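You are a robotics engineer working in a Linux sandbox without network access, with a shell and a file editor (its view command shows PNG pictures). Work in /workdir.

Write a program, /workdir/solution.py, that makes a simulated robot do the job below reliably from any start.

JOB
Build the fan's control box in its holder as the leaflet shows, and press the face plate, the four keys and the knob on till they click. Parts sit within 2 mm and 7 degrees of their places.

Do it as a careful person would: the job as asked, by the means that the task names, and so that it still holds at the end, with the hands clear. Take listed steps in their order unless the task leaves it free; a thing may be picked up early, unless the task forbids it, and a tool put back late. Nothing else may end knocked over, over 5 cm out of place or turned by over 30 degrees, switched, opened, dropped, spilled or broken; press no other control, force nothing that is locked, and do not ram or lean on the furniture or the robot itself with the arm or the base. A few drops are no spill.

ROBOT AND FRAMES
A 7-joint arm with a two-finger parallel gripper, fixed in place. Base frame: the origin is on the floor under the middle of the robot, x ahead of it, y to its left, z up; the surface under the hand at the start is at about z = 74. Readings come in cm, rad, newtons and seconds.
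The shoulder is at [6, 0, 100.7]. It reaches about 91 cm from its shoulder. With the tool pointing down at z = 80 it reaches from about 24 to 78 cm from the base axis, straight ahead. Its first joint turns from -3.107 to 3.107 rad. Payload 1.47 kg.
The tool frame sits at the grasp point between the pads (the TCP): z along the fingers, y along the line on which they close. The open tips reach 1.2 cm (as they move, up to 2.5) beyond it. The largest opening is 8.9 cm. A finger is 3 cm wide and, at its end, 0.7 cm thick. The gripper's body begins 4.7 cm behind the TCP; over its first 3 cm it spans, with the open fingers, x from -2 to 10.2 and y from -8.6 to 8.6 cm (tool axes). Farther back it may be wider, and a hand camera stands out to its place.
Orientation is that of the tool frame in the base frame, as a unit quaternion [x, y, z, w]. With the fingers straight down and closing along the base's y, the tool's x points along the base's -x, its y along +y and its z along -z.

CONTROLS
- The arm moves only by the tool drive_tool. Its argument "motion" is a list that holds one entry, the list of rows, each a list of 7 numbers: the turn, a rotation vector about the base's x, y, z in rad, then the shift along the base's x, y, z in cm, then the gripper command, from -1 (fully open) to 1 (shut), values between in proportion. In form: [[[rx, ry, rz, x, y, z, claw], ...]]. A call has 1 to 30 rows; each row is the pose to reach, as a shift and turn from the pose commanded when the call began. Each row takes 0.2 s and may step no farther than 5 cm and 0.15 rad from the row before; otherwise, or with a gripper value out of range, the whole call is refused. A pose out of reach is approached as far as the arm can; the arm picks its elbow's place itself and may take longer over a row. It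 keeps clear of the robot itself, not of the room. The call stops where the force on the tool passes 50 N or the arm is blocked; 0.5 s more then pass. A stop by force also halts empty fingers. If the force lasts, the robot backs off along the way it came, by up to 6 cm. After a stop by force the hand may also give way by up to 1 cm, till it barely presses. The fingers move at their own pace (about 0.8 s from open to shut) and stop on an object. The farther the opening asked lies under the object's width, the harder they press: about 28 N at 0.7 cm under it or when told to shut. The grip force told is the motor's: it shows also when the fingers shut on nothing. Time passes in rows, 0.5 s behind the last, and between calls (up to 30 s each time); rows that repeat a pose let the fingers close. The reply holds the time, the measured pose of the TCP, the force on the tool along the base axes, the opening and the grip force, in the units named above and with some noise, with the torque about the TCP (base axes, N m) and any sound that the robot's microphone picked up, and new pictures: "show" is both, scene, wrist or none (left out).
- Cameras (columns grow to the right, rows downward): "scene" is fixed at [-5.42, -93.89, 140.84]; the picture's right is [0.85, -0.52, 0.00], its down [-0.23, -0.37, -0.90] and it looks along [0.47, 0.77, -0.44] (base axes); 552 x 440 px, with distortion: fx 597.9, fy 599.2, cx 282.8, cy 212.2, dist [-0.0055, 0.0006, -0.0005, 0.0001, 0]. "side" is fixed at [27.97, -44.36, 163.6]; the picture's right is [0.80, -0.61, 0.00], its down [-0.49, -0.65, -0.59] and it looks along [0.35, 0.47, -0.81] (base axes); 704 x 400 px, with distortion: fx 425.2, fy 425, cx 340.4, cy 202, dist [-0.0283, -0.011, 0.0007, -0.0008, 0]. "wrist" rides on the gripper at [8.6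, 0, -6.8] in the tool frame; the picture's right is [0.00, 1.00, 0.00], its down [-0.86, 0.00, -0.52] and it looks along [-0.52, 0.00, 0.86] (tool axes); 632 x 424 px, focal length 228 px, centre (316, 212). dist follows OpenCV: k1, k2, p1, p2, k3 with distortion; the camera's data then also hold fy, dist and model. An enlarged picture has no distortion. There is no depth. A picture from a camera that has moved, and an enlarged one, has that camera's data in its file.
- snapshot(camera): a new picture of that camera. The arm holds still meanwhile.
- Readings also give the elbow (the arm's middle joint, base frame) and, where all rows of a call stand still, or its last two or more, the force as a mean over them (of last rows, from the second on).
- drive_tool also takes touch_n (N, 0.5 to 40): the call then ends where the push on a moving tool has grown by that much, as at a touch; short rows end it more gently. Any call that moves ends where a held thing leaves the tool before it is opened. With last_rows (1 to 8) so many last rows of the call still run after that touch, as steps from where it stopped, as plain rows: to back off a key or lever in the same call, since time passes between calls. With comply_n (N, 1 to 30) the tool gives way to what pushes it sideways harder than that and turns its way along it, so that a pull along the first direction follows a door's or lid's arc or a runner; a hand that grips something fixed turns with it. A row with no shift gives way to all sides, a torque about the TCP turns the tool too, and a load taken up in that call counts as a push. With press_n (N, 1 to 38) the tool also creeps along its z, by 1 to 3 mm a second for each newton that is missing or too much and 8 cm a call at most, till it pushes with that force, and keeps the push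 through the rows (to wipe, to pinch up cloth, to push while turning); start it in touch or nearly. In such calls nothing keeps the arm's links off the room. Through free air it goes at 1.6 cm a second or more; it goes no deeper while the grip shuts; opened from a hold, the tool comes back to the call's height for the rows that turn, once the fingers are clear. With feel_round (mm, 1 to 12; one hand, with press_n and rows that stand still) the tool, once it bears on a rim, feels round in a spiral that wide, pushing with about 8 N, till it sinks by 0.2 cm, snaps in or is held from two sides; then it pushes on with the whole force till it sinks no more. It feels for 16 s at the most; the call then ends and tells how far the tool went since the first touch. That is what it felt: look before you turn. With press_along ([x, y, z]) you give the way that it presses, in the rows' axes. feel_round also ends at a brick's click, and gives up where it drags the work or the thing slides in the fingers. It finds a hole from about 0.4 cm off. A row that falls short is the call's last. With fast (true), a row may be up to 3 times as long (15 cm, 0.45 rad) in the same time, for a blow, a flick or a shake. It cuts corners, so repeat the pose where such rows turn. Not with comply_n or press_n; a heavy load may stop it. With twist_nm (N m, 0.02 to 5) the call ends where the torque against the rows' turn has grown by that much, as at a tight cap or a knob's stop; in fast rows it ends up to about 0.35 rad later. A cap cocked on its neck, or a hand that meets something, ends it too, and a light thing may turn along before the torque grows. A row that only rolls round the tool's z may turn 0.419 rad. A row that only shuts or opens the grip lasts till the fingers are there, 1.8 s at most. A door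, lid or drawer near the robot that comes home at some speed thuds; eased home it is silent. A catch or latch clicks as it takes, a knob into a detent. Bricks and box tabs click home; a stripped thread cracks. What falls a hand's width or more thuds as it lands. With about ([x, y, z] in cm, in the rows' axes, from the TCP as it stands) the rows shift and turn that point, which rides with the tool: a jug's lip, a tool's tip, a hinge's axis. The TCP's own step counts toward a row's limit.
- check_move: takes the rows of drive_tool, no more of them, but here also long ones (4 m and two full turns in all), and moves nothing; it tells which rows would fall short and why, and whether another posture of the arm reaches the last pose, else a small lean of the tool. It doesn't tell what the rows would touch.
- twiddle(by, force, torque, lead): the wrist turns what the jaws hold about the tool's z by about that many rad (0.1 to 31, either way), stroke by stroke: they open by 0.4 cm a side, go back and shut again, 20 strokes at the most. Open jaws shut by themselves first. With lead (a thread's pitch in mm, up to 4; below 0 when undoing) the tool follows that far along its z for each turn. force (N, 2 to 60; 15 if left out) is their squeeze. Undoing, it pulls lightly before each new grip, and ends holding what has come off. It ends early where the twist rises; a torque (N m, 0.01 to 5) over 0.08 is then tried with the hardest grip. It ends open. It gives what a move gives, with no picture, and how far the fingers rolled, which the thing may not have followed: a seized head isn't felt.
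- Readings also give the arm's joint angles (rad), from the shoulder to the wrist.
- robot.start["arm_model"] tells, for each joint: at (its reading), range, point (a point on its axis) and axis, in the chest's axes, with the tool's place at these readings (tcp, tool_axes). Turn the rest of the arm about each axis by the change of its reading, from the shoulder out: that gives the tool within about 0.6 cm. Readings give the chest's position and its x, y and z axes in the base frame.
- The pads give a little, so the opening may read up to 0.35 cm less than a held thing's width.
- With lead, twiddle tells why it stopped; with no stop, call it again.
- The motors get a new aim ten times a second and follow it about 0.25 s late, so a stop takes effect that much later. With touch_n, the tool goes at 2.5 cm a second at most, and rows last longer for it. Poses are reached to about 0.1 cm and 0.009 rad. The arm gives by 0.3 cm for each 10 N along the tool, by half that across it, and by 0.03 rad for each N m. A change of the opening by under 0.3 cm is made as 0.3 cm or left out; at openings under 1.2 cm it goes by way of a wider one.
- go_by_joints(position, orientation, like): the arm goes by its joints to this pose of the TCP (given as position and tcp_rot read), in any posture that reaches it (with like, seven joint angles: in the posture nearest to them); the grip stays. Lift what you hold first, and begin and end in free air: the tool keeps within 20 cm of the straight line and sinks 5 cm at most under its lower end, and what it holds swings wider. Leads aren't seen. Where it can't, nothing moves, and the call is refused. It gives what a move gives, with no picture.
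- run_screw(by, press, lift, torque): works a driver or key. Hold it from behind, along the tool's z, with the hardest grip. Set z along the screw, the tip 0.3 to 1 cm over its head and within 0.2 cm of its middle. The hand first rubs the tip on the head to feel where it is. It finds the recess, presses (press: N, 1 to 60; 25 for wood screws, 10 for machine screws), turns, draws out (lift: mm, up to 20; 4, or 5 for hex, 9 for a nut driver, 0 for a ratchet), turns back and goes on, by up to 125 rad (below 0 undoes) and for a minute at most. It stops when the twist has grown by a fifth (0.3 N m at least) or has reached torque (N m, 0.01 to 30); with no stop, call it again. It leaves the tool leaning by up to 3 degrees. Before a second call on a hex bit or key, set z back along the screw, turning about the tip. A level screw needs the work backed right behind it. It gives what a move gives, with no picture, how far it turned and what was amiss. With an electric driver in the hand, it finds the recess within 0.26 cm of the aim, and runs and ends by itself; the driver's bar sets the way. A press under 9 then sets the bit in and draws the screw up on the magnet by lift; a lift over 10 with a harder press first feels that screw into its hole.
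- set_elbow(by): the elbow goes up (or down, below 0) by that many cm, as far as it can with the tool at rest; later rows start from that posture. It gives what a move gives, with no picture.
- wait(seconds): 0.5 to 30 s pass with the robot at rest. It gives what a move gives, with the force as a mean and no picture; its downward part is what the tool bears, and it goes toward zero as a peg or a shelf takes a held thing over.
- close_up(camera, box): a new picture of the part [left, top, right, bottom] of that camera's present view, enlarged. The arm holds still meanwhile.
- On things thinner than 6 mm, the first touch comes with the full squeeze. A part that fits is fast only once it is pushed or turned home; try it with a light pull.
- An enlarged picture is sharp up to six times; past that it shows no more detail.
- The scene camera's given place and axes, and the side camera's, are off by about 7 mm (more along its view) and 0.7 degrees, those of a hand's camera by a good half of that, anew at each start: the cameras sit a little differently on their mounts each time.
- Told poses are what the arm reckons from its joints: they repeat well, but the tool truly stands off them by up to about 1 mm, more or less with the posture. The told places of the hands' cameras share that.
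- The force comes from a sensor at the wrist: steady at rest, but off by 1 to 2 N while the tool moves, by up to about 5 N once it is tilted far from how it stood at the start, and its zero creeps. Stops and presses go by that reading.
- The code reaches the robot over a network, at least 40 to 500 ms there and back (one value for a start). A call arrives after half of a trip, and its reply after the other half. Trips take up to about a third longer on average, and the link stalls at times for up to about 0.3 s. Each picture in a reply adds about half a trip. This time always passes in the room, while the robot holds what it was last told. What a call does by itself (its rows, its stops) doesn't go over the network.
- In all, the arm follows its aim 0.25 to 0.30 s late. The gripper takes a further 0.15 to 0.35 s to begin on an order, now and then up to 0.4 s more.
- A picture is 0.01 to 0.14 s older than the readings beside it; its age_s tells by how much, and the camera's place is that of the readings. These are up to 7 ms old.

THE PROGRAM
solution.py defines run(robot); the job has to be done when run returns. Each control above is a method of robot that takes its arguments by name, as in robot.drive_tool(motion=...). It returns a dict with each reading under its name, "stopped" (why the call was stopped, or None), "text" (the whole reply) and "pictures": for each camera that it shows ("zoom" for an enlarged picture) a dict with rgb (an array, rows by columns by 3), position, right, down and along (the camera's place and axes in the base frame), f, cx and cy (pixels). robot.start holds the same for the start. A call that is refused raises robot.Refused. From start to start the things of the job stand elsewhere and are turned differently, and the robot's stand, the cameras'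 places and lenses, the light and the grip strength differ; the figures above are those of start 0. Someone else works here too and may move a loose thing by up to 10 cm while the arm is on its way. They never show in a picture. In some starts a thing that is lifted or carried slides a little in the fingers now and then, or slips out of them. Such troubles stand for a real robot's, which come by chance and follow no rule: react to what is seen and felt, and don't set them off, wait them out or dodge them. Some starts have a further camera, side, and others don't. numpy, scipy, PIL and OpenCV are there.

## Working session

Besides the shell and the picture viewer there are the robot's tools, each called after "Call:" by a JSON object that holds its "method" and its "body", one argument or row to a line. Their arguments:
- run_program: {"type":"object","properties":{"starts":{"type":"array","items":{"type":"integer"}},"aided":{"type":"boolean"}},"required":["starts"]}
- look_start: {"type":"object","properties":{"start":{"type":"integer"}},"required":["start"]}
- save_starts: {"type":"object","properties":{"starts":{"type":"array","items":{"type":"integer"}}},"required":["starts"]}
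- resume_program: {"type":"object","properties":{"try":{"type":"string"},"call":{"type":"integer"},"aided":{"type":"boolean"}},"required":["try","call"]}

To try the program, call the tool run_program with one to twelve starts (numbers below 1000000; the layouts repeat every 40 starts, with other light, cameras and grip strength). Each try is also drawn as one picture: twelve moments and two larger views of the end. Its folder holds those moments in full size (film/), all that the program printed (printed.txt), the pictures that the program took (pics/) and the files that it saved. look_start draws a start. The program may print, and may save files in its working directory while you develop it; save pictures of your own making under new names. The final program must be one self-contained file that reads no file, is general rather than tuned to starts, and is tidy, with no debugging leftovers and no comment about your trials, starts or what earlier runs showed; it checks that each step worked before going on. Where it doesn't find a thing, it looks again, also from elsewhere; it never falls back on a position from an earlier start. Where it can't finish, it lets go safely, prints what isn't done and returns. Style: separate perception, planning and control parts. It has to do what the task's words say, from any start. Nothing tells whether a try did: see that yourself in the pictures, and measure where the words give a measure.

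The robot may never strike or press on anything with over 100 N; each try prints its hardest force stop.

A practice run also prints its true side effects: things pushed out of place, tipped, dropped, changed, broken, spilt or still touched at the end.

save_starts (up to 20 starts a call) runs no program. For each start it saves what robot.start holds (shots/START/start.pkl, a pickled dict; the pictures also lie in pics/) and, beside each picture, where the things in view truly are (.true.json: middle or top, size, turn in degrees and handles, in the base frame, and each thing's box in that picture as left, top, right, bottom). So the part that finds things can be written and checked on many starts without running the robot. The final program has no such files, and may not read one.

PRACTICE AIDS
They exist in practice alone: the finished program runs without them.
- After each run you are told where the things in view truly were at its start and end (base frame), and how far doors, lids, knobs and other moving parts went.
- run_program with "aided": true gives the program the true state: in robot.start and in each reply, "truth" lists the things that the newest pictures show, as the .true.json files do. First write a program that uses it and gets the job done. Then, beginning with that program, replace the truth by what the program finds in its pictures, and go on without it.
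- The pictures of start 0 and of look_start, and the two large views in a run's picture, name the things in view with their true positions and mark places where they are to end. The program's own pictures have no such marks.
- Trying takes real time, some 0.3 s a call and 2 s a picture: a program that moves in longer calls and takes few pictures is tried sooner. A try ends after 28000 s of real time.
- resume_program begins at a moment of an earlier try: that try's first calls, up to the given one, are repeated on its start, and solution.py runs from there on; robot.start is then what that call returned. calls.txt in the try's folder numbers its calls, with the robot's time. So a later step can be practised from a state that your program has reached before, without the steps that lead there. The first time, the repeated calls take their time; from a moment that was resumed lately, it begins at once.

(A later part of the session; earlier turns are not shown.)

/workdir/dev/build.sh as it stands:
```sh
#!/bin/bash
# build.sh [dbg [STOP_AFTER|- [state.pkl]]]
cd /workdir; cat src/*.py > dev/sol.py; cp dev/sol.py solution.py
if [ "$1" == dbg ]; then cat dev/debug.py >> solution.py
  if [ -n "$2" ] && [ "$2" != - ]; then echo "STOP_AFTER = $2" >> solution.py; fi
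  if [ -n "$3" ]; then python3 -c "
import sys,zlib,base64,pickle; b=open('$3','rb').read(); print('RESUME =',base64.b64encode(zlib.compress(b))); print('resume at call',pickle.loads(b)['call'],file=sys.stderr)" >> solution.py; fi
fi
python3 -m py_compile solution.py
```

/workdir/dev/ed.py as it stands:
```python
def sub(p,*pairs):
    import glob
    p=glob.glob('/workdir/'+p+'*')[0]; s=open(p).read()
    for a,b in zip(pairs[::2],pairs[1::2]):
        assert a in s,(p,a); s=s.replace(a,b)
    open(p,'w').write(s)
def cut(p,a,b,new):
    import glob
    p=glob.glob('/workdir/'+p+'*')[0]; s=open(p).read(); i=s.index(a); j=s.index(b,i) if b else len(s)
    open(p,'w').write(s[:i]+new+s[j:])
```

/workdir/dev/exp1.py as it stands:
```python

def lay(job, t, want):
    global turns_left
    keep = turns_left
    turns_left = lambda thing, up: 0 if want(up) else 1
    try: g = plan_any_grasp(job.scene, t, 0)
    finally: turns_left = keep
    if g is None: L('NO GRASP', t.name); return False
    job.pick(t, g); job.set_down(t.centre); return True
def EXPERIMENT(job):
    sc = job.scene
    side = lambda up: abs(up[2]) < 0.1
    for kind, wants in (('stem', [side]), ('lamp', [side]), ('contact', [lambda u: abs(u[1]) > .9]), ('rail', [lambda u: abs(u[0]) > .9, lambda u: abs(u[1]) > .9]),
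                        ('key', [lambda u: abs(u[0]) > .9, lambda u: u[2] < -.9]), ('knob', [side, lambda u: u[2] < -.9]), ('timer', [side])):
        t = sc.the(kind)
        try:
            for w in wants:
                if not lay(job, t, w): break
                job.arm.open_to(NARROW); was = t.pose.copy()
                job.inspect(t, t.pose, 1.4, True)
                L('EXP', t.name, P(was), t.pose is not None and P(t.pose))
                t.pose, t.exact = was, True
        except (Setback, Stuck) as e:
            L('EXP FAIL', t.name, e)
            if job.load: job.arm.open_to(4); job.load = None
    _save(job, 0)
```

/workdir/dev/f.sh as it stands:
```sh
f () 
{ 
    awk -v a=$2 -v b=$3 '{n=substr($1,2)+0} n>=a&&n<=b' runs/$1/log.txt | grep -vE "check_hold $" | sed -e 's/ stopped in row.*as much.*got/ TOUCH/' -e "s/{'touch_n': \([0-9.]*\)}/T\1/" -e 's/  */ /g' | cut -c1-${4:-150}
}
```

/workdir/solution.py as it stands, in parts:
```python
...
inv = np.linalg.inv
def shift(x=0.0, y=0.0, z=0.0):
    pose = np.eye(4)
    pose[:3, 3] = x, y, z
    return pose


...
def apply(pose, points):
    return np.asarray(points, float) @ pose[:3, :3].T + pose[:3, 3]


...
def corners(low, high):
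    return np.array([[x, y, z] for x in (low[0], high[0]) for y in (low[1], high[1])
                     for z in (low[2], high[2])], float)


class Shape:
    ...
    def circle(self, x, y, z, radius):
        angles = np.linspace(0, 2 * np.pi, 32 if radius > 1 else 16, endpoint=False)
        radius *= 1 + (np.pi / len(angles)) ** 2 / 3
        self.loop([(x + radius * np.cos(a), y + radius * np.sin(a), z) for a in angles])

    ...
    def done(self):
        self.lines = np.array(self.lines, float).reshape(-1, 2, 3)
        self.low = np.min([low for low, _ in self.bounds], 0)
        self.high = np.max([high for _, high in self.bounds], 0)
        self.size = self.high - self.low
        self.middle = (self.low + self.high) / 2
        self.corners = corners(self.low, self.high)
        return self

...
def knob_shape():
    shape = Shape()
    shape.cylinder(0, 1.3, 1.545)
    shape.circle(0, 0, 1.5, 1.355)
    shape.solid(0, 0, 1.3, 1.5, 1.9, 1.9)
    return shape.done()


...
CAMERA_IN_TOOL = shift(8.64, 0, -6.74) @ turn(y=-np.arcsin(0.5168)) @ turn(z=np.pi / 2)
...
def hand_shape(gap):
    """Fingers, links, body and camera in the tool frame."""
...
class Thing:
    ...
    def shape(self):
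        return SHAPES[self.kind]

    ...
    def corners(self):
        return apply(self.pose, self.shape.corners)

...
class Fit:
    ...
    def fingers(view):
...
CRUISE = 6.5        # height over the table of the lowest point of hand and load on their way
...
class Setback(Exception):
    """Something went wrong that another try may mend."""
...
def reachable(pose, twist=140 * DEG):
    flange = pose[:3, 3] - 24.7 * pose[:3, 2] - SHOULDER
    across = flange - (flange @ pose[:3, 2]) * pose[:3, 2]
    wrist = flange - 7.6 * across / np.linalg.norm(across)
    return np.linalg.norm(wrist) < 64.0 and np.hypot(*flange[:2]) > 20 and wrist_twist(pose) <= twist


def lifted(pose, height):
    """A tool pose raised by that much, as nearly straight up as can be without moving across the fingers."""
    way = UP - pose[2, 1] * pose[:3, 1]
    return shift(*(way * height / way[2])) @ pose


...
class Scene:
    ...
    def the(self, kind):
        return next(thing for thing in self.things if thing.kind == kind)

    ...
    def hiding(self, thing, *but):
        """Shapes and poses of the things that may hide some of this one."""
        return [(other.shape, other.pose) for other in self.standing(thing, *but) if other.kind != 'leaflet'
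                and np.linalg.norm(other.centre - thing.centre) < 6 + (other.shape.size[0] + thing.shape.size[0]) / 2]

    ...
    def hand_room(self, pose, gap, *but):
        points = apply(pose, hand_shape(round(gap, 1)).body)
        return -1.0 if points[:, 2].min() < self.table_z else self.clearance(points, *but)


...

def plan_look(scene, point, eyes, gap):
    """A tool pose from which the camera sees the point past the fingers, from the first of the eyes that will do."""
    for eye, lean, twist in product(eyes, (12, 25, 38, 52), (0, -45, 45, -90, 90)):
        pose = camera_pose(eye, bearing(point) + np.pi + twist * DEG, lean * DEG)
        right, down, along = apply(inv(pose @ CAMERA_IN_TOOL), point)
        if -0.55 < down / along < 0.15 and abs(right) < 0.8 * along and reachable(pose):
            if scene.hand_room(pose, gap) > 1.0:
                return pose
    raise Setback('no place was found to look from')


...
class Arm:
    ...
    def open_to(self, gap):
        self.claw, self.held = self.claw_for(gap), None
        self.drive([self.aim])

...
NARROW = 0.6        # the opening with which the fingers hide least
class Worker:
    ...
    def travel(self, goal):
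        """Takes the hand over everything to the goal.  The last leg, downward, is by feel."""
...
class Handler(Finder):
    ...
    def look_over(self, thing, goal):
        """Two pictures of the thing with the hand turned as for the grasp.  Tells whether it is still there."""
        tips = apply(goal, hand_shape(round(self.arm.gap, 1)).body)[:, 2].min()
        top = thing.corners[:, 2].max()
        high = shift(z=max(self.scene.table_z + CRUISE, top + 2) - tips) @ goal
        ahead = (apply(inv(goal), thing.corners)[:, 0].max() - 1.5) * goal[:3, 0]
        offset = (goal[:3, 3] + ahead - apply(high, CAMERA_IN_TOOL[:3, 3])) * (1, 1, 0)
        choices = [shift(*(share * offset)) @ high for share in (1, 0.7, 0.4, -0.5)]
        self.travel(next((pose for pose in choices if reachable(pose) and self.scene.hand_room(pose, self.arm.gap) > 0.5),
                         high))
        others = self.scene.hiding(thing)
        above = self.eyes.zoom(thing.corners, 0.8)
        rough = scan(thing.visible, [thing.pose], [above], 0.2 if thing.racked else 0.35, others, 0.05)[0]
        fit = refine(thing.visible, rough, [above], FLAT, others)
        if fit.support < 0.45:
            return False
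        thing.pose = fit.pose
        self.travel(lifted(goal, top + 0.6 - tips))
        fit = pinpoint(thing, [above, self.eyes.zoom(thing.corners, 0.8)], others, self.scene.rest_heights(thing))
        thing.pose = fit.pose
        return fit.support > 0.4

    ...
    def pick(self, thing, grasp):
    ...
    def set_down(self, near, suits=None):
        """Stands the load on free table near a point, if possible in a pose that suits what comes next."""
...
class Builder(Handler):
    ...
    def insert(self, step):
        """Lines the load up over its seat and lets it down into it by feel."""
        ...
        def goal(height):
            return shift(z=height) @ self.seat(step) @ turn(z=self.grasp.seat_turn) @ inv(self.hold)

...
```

View /workdir/v/m.png

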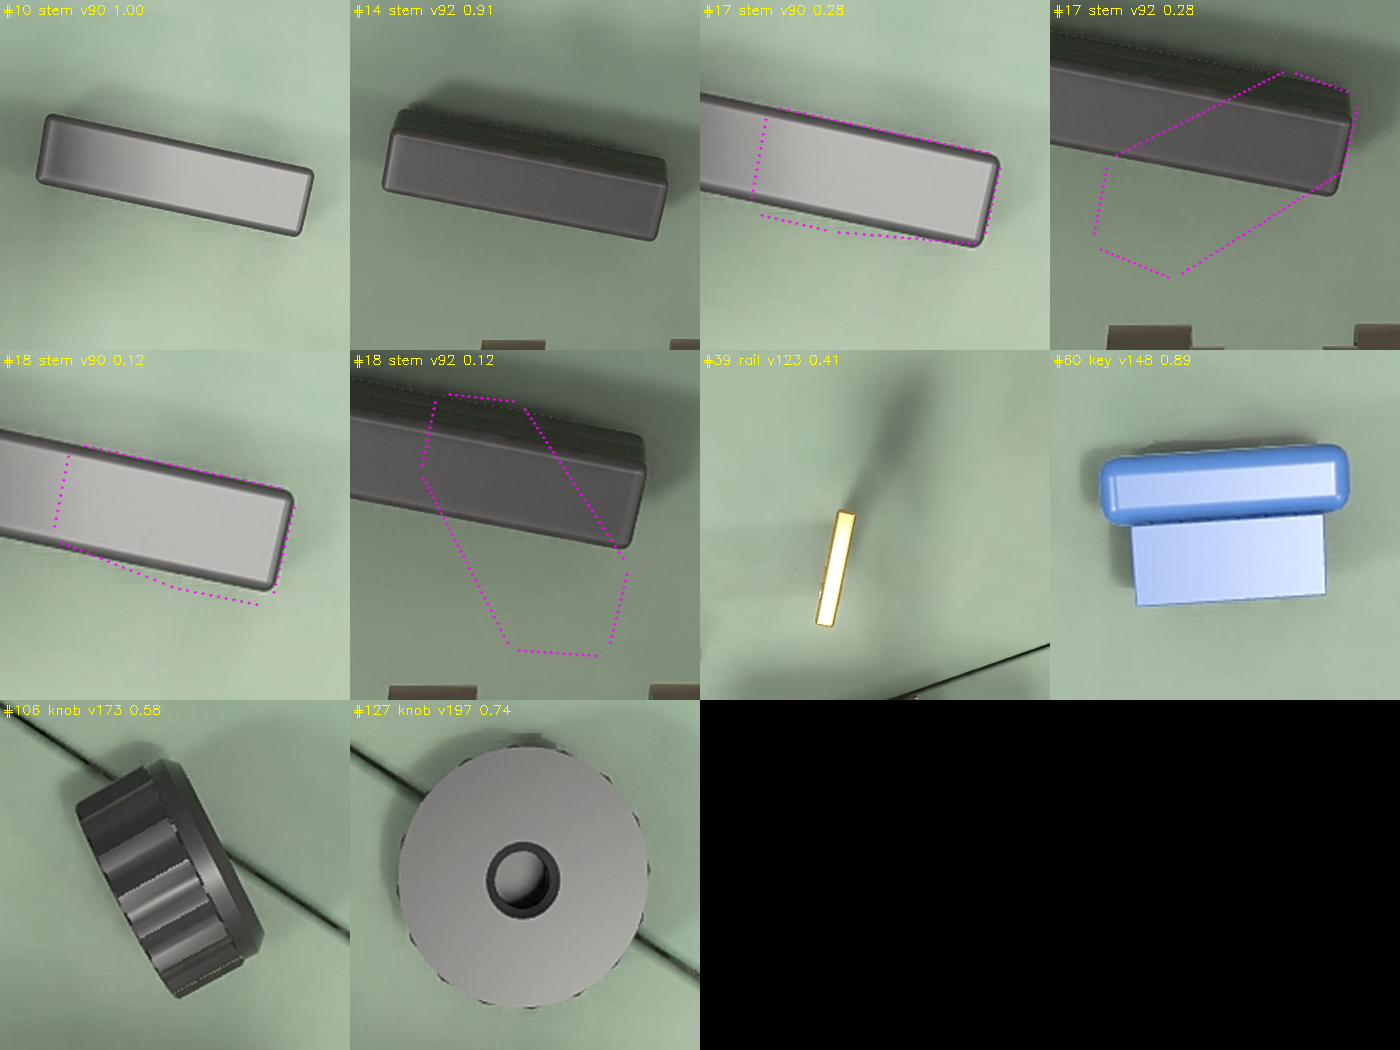

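```bash
cd /workdir; python3 - <<'E'
import sys; sys.path.insert(0,'dev')
from ed import *
sub('src/10', "        self.corners = corners(self.low, self.high)\n",
"        self.corners = self.lines[:, 0] if self.cylinders else corners(self.low, self.high)\n",
"    shape.circle(0, 0, 1.5, 1.355)\n", "    shape.circle(0, 0, 1.5, 1.355)\n    shape.circle(0, 0, 0, 0.45)\n")
sub('src/40', '''        right, down, along = apply(inv(pose @ CAMERA_IN_TOOL), point)
        if -0.55 < down / along < 0.15 and abs(right) < 0.8 * along and reachable(pose):
            if scene.hand_room(pose, gap) > 1.0:
                return pose
    raise Setback('no place was found to look from')
''','''        if in_sight(pose, point, 0.15) and reachable(pose) and scene.hand_room(pose, gap) > 1.0:
            return pose
    raise Setback('no place was found to look from')


def plan_look_over(scene, thing, goal, gap):
    """Two tool poses, turned as for a grasp, to see the thing from: well above it, and just short of it."""
    tips, top = apply(goal, hand_shape(round(gap, 1)).body)[:, 2].min(), thing.corners[:, 2].max()
    high = shift(z=max(scene.table_z + CRUISE, top + 2) - tips) @ goal
    ahead = (apply(inv(goal), thing.corners)[:, 0].max() - 1.5) * goal[:3, 0]
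    offset = (goal[:3, 3] + ahead - apply(high, CAMERA_IN_TOOL[:3, 3])) * (1, 1, 0)
    choices = [shift(*(share * offset)) @ high for share in (1, 0.7, 0.4, -0.5)]
    first = next((pose for pose in choices if in_sight(pose, goal[:3, 3] + ahead, 0.6) and reachable(pose)
                  and scene.hand_room(pose, gap) > 0.5), high)
    return first, lifted(goal, top + 0.6 - tips)
''',
'''def plan_look(scene''','''def in_sight(tool, point, lowest):
    """Whether the camera has the point well in its picture, which ends at that slope towards the fingers."""
    right, down, along = apply(inv(tool @ CAMERA_IN_TOOL), point)
    return -0.62 * along < down < lowest * along and abs(right) < 0.8 * along


def plan_look(scene''')
cut('src/60', "        tips = apply(goal, hand_shape(round(self.arm.gap, 1)).body)[:, 2].min()\n        top =", "        others = self.scene.hiding(thing)\n        above",
'''        high, near = plan_look_over(self.scene, thing, goal, self.arm.gap)
        self.travel(high)
''')
sub('src/60', "        self.travel(lifted(goal, top + 0.6 - tips))\n", "        self.travel(near)\n")
s=open('dev/exp1.py').read()
a=s.index("    for kind, wants in"); b=s.index("        t = sc.the(kind)")
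s=s[:a]+"""    for kind, wants in (('lamp', [side]), ('contact', [lambda u: abs(u[1]) > .9]), ('rail', [lambda u: abs(u[0]) > .9, lambda u: abs(u[1]) > .9]),
                        ('key', [lambda u: abs(u[1]) > .9, lambda u: u[2] < -.9]), ('plate', [lambda u: abs(u[0]) > .9, lambda u: u[2] < -.9])):
"""+s[b:]
s=s.replace("job.pick(t, g); job.set_down(t.centre); return True","job.pick(t, g); job.set_down(np.array([45, -25., 0]) if t.kind == 'key' else t.centre); return True")
s=s.replace("                job.arm.open_to(NARROW); was","                if t.corners[:, 2].max() > 80: continue\n                job.arm.open_to(NARROW); was")
open('dev/exp1.py','w').write(s)
E
dev/build.sh dbg - runs/021_start2/state00.pkl; cat dev/exp1.py >> solution.py
```

```text
resume at call 67
```

Call:
{"method": "resume_program", "body": {
  "try": "021_start2",
  "call": 67,
  "aided": true
}}

```text
start 2: the program ran to its end; ended at 504 s after 166 calls; force stops 0; side effects: none; picture: runs/025_start2/film.png
truly, at the start (base frame, cm): cream switch case middle [45.7, 29.5, 74.8], turned -172.0 degrees; black key stem middle [66.5, 27.5, 76.0], turned 46.0 degrees; black key stem middle [54.1, -19.2, 76.0], turned 97.0 degrees; black key stem middle [66.3, 11.3, 76.0], turned -113.0 degrees; black key stem middle [46.6, 4.7, 76.0], turned -166.0 degrees; orange pilot lamp middle [64.5, -2.5, 75.7], turned -135.0 degrees; steel latch bar middle [73.2, 8.0, 74.2], turned -98.0 degrees; copper speed contact middle [58.5, -4.0, 75.5], turned -90.0 degrees; copper speed contact middle [58.5, -7.0, 75.5], turned -90.0 degrees; copper speed contact middle [58.5, -10.0, 75.5], turned -90.0 degrees; brass contact rail middle [58.5, -17.3, 75.5], turned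 -90.0 degrees; clockwork timer middle [41.0, 3.1, 76.1], turned -32.0 degrees; grey face plate middle [60.1, 47.9, 74.8], turned 92.0 degrees; red push key middle [49.0, 0.4, 74.7], turned 76.0 degrees; white push key middle [64.1, -14.3, 74.7], turned 20.0 degrees; yellow push key middle [55.2, -26.7, 74.7], turned -60.0 degrees
truly, at the end (base frame, cm):
```

```bash
cd /workdir; . dev/f.sh; f 025_start2 0 400 150 | grep -vE "drive 1 |drive 3 |follow_slide|pinpoint|look_over|lower_round|T5|T3|set_down|second_look [a-z ]*$|= inspect" | cut -c1-150 | head -90
```

```text
[68] pick lamp grasp(1.138,-1.971,2.994|120.00 t26.0,15.0) w0.9 o2.3 up[ 0.5 -0.9 0. ] True
[77] drive 13 T2 [65.97, -4.39, 76.95] F [-0.3, -0.7, 0.7] gap 2.31 TOUCH
[80] fit#3 pick lamp v[80] (0.461,-0.043,-3.612|-116.56 t-0.9,30.1) s0.80/0.80
[84] TRUTH orange pilot lamp off(tool) [-0.22 0.04 0.08] yaw -150.0 tilt 90
[86] drive 26 T2 [68.16, -3.36, 76.87] F [3.5, -1.7, 0.1] gap 0.92 TOUCH
[89] inspect lamp (69.66,-5.91,74.50| up[ 0. -1. 0.] z[-0.5 0.87 0. ]) 1.4 True
[91] fit#6 recognise lamp (69.227,-5.514,74.045|32.60) s0.31/0.30
[91] fit#10 recognise lamp (69.50,-6.08,74.50| up[-0. 1. 0.] z[-0.49 0.87 0. ]) s0.84/0.83
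[93] fit#11 second_look lamp v[91, 93] (69.51,-6.08,74.57| up[-0. 1. -0.] z[-0.49 0.87 -0. ]) s0.82/0.86
[93] fit#12 second_look lamp v[91, 93] (69.359,-5.579,74.044|38.24) s0.15/0.24
[93] = second_look fit#11 (69.51,-6.08,74.57| up[-0. 1. -0.] z[-0.49 0.87 -0. ]) s0.82/0.86
[93] EXP lamp (69.66,-5.91,74.50| up[ 0. -1. 0.] z[-0.5 0.87 0. ]) (69.51,-6.08,74.57| up[-0. 1. -0.] z[-0.49 0.87 -0. ])
[93] pick contact grasp(0.000,2.568,3.263|-90.00 t-35.0,-0.0) w1.2 o2.6 up[0. 1. 0.] True
[103] fit#26 pick contact v[103] (0.178,-0.014,-4.155|89.99 t0.0,34.6) s0.83/0.82
[107] TRUTH copper speed contact off(tool) [-0.22 0.02 0.11] yaw -149.0 tilt 86
[109] drive 26 T2 [64.37, -6.49, 76.99] F [3.0, -1.9, -0.1] gap 1.21 TOUCH
[112] inspect contact (66.03,-9.35,74.30| up[0. 1. 0.] z[-0.5 0.87 0. ]) 1.4 True
[114] fit#29 recognise contact (65.910,-8.651,74.425|-58.99) s0.71/0.62
[114] fit#34 recognise contact (66.07,-9.46,74.30| up[-0. 1. 0.] z[-0.51 0.86 0. ]) s0.90/0.90
[114] fit#39 recognise contact (66.36,-9.41,74.64| up[ 1. -0. 0.] z[-0.51 0.86 0. ]) s0.66/0.57
[116] fit#41 second_look contact v[114, 116] (66.07,-9.46,74.29| up[-0. 1. -0.] z[-0.51 0.86 -0. ]) s1.00/1.00
[116] fit#42 second_look contact v[114, 116] (65.910,-8.652,74.425|-58.95) s0.00/0.30
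[116] fit#53 second_look contact v[114, 116] (66.16,-9.38,74.64| up[ 1. -0. -0.] z[-0.51 0.86 -0. ]) s0.25/0.39
[116] = second_look fit#41 (66.07,-9.46,74.29| up[-0. 1. -0.] z[-0.51 0.86 -0. ]) s1.00/1.00
[116] EXP contact (66.03,-9.35,74.30| up[0. 1. 0.] z[-0.5 0.87 0. ]) (66.07,-9.46,74.29| up[-0. 1. -0.] z[-0.51 0.86 -0. ])
[116] pick rail grasp(6.366,0.000,3.543|180.00 t0.0,35.0) w0.4 o1.8 up[1. 0. 0.] True
[126] fit#67 pick rail v[126] (3.178,-0.018,-6.527|-179.91 t-0.0,34.9) s0.87/0.87
[130] TRUTH brass contact rail off(tool) [-0.25 -0.02 0.14] yaw -175.0 tilt 91
[132] drive 26 T2 [63.13, -20.39, 84.98] F [2.0, -1.8, -0.2] gap 0.35 TOUCH
[134] NO GRASP rail
[134] pick blue key grasp(0.00,2.21,3.07| up[-0.82 0. 0.57] z[0. 0.82 0.57]) w2.0 o3.4 up[0. 1. 0.] True
[137] unwind
[139] UNWOUND [0.478, -0.251, 0.014, 2.208, 0.009, 1.185, -0.007]
[145] drive 14 T2 [45.15, 21.06, 76.83] F [1.4, -2.3, 0.5] gap 3.41 TOUCH
[148] fit#73 pick key v[148] (1.09,-0.01,-3.49| up[0. 0.82 0.57] z[-0.82 -0. 0.57]) s0.91/0.91
[154] drive 26 T2 [46.03, -24.92, 77.65] F [0.3, -0.6, 0.6] gap 2.05 TOUCH
[157] inspect blue key (43.54,-23.50,75.35| up[0. 1. 0.] z[ 0.87 -0.5 0. ]) 1.4 True
[159] fit#76 recognise blue key (43.806,-24.088,74.045|154.43) s0.59/0.56
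[159] fit#81 recognise blue key (43.90,-23.90,75.53| up[ 0. 0. -1.] z[-0. 0. -1.]) s0.57/0.54
[159] fit#85 recognise blue key (43.46,-23.61,75.35| up[0. 1. 0.] z[ 0.9 -0.44 0. ]) s0.72/0.72
[159] fit#88 recognise blue key (43.45,-23.61,75.05| up[ 1. -0. 0.] z[ 0.9 -0.44 0. ]) s0.80/0.80
[161] fit#92 second_look key v[159, 161] (43.45,-23.61,75.03| up[ 1. -0. 0.] z[ 0.9 -0.44 0. ]) s0.29/0.54
[161] fit#103 second_look key v[159, 161] (43.45,-23.64,75.35| up[-0. 1. 0.] z[ 0.9 -0.43 0. ]) s0.67/0.75
[161] fit#114 second_look key v[159, 161] (43.806,-24.097,74.023|154.26) s0.34/0.39
[161] = second_look fit#107 (43.45,-23.63,75.35| up[-0.02 1. 0.01] z[ 0.9 -0.44 0.01]) s0.80/0.81
[161] EXP blue key (43.54,-23.50,75.35| up[0. 1. 0.] z[ 0.87 -0.5 0. ]) (43.45,-23.63,75.35| up[-0.02 1. 0.01] z[ 0.9 -0.44 0.01])
[161] pick blue key grasp(0.00,1.48,-1.56| up[-0.57 0. -0.82] z[ 0. 0.57 -0.82]) w2.0 o3.4 up[-0. -0. -1.] True
[170] drive 13 T2 [42.12, -22.93, 76.68] F [1.6, -2.1, 0.1] gap 3.41 TOUCH
[173] fit#128 pick key v[173] (0.32,0.01,-2.04| up[ 0. 0.57 -0.82] z[-0.57 0. -0.82]) s0.91/0.91
[179] drive 26 T2 [45.39, -24.57, 77.04] F [0.3, -0.4, 1.0] gap 2.0 TOUCH
[182] inspect blue key (44.151,-23.856,75.525|-119.86) 1.4 True
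[184] fit#133 recognise blue key (44.089,-23.846,74.045|-119.98) s0.59/0.53
[184] fit#136 recognise blue key (44.13,-23.84,75.53| up[-0. -0. -1.] z[ 0. 0. -1.]) s0.79/0.79
[184] fit#141 recognise blue key (44.38,-23.38,75.35| up[0. 1. 0.] z[-0.5 -0.87 0. ]) s0.73/0.73
[184] fit#146 recognise blue key (43.85,-24.28,75.05| up[ 1. -0. 0.] z[0.5 0.87 0. ]) s0.76/0.74
[184] unwind
[186] UNWOUND [-0.548, -0.253, -0.01, 2.21, -0.002, 1.185, -0.002]
[188] fit#147 second_look key v[184, 188] (44.14,-23.86,75.51| up[-0. 0. -1.] z[ 0. 0. -1.]) s0.94/0.96
[188] fit#148 second_look key v[184, 188] (43.85,-24.29,75.04| up[1. 0. 0.] z[0.5 0.87 0. ]) s0.27/0.49
[188] fit#159 second_look key v[184, 188] (44.43,-23.41,75.36| up[-0. 1. -0.] z[-0.5 -0.87 -0. ]) s0.59/0.65
[188] = second_look fit#147 (44.14,-23.86,75.51| up[-0. 0. -1.] z[ 0. 0. -1.]) s0.94/0.96
[188] EXP blue key (44.15,-23.86,75.53| up[-0. -0. -1.] z[ 0. 0. -1.]) (44.14,-23.86,75.51| up[-0. 0. -1.] z[ 0. 0. -1.])
[188] pick plate grasp(-1.74,0.00,2.57| up[-0.82 0. 0.57] z[-0.82 0. 0.57]) w5.8 o7.2 up[-1. 0. 0.] True
[191] drive 2 [60.14, 48.83, 82.95] F [-1.3, -1.3, 0.2] gap 7.15 
[198] drive 14 T2 [60.25, 46.06, 76.31] F [-1.3, -1.5, 0.9] gap 7.15 TOUCH
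[201] fit#173 pick plate v[201] (0.97,-0.08,-2.84| up[-0.82 -0. 0.57] z[-0.82 0. 0.57]) s0.96/0.96
[204] drive 2 [55.66, 39.62, 93.19] F [-0.3, -0.7, -0.4] gap 5.81 
[206] TRUTH grey face plate off(tool) [-0.06 0.03 0.12] yaw -136.0 tilt 90
[208] drive 26 T2 [55.66, 39.64, 84.67] F [0.2, -0.3, 0.6] gap 5.81 TOUCH
[210] pick plate grasp(-0.73,0.00,-1.15| up[-0.57 0. -0.82] z[-0.57 0. -0.82]) w5.8 o7.2 up[-0. -0. -1.] True
[220] fit#179 pick plate v[220] (-0.05,-0.00,-1.41| up[-0.57 0. -0.82] z[-0.57 -0. -0.82]) s0.79/0.79
[224] TRUTH grey face plate off(tool) [0.03 0.05 0.15] yaw 150.0 tilt 180
[226] drive 26 T2 [52.04, 43.35, 76.95] F [-0.1, -0.2, 0.3] gap 5.81 TOUCH
[229] inspect plate (51.371,43.728,75.745|-30.00) 1.4 True
[231] fit#182 recognise plate (51.346,43.727,74.046|149.69) s0.75/0.74
[231] fit#187 recognise plate (51.34,43.72,75.75| up[ 0. 0. -1.] z[ 0. -0. -1.]) s1.00/1.00
[233] fit#190 second_look plate v[231, 233] (51.34,43.72,75.76| up[ 0. -0. -1.] z[ 0. -0. -1.]) s0.99/0.99
[233] fit#191 second_look plate v[231, 233] (51.346,43.722,74.071|149.66) s0.69/0.69
[233] = second_look fit#190 (51.34,43.72,75.76| up[ 0. -0. -1.] z[ 0. -0. -1.]) s0.99/0.99
[233] EXP plate (51.37,43.73,75.75| up[ 0. 0. -1.] z[-0. 0. -1.]) (51.34,43.72,75.76| up[ 0. -0. -1.] z[ 0. -0. -1.])
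[233] STATE 0 call 233 cpu 20 t 503.5 MB 158
```

```bash
cd /workdir; python3 dev/show.py 025 c=4 s=340 p=15 11r 11:0 41r 41:0 147:0r 190:0r
```

```text
(no output)
```

View /workdir/v/m.png

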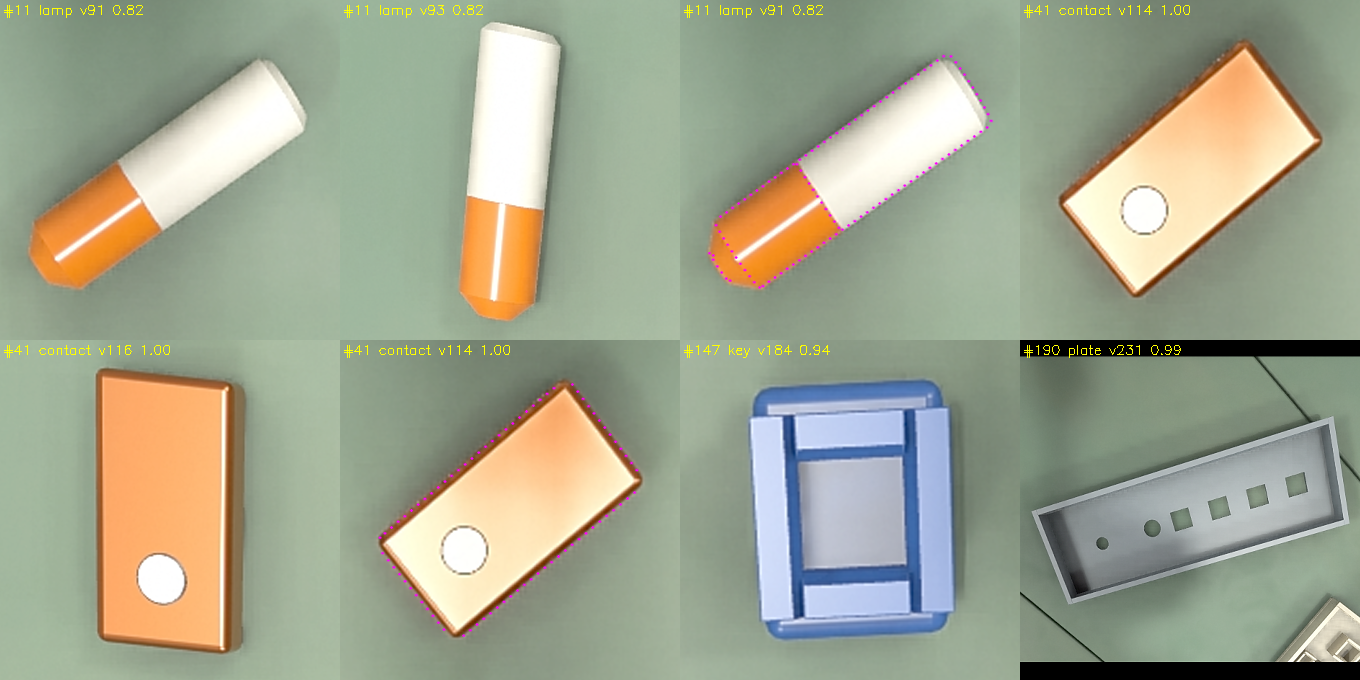

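```bash
cd /workdir; ls; ls dev src; wc -l src/*.py; cat dev/build.sh; ls runs | tail -30
```

```text
__pycache__
dev
pics
runs
shots
solution.py
src
start0
v
dev:
base.py
build.sh
case.pkl
case2.pkl
case3.pkl
case4.pkl
col.py
debug.py
ed.py
ev.sh
exp1.py
f.sh
fitlib.py
log.sh
m1.py
m2.py
m3.py
m4.py
m5.py
m6.py
mont.py
pfit.py
rect.py
show.py
sol.py
src_v1
src_v2
t1.py
tcal.py
thand.py
tplan.py
tplan2.py
tsurvey.py

src:
10_geometry.py
20_fitting.py
30_survey.py
35_recognising.py
40_planning.py
50_control.py
60_job.py
   479 src/10_geometry.py
   268 src/20_fitting.py
   223 src/30_survey.py
   151 src/35_recognising.py
   431 src/40_planning.py
    94 src/50_control.py
   485 src/60_job.py
  2131 total
#!/bin/bash
# build.sh [dbg [STOP_AFTER|- [state.pkl]]]
cd /workdir; cat src/*.py > dev/sol.py; cp dev/sol.py solution.py
if [ "$1" == dbg ]; then cat dev/debug.py >> solution.py
  if [ -n "$2" ] && [ "$2" != - ]; then echo "STOP_AFTER = $2" >> solution.py; fi
  if [ -n "$3" ]; then python3 -c "
import sys,zlib,base64,pickle; b=open('$3','rb').read(); print('RESUME =',base64.b64encode(zlib.compress(b))); print('resume at call',pickle.loads(b)['call'],file=sys.stderr)" >> solution.py; fi
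fi
python3 -m py_compile solution.py
017_start0
018_start1
018_start2
018_start3
018_start4
018_start5
018_start6
019_start1
019_start10
019_start11
019_start12
019_start13
019_start14
019_start2
019_start5
019_start6
019_start7
019_start8
019_start9
020_start0
021_start2
021_start5
021_start6
021_start8
021_start9
022_start6
023_start17
023_start6
024_start2
025_start2
```

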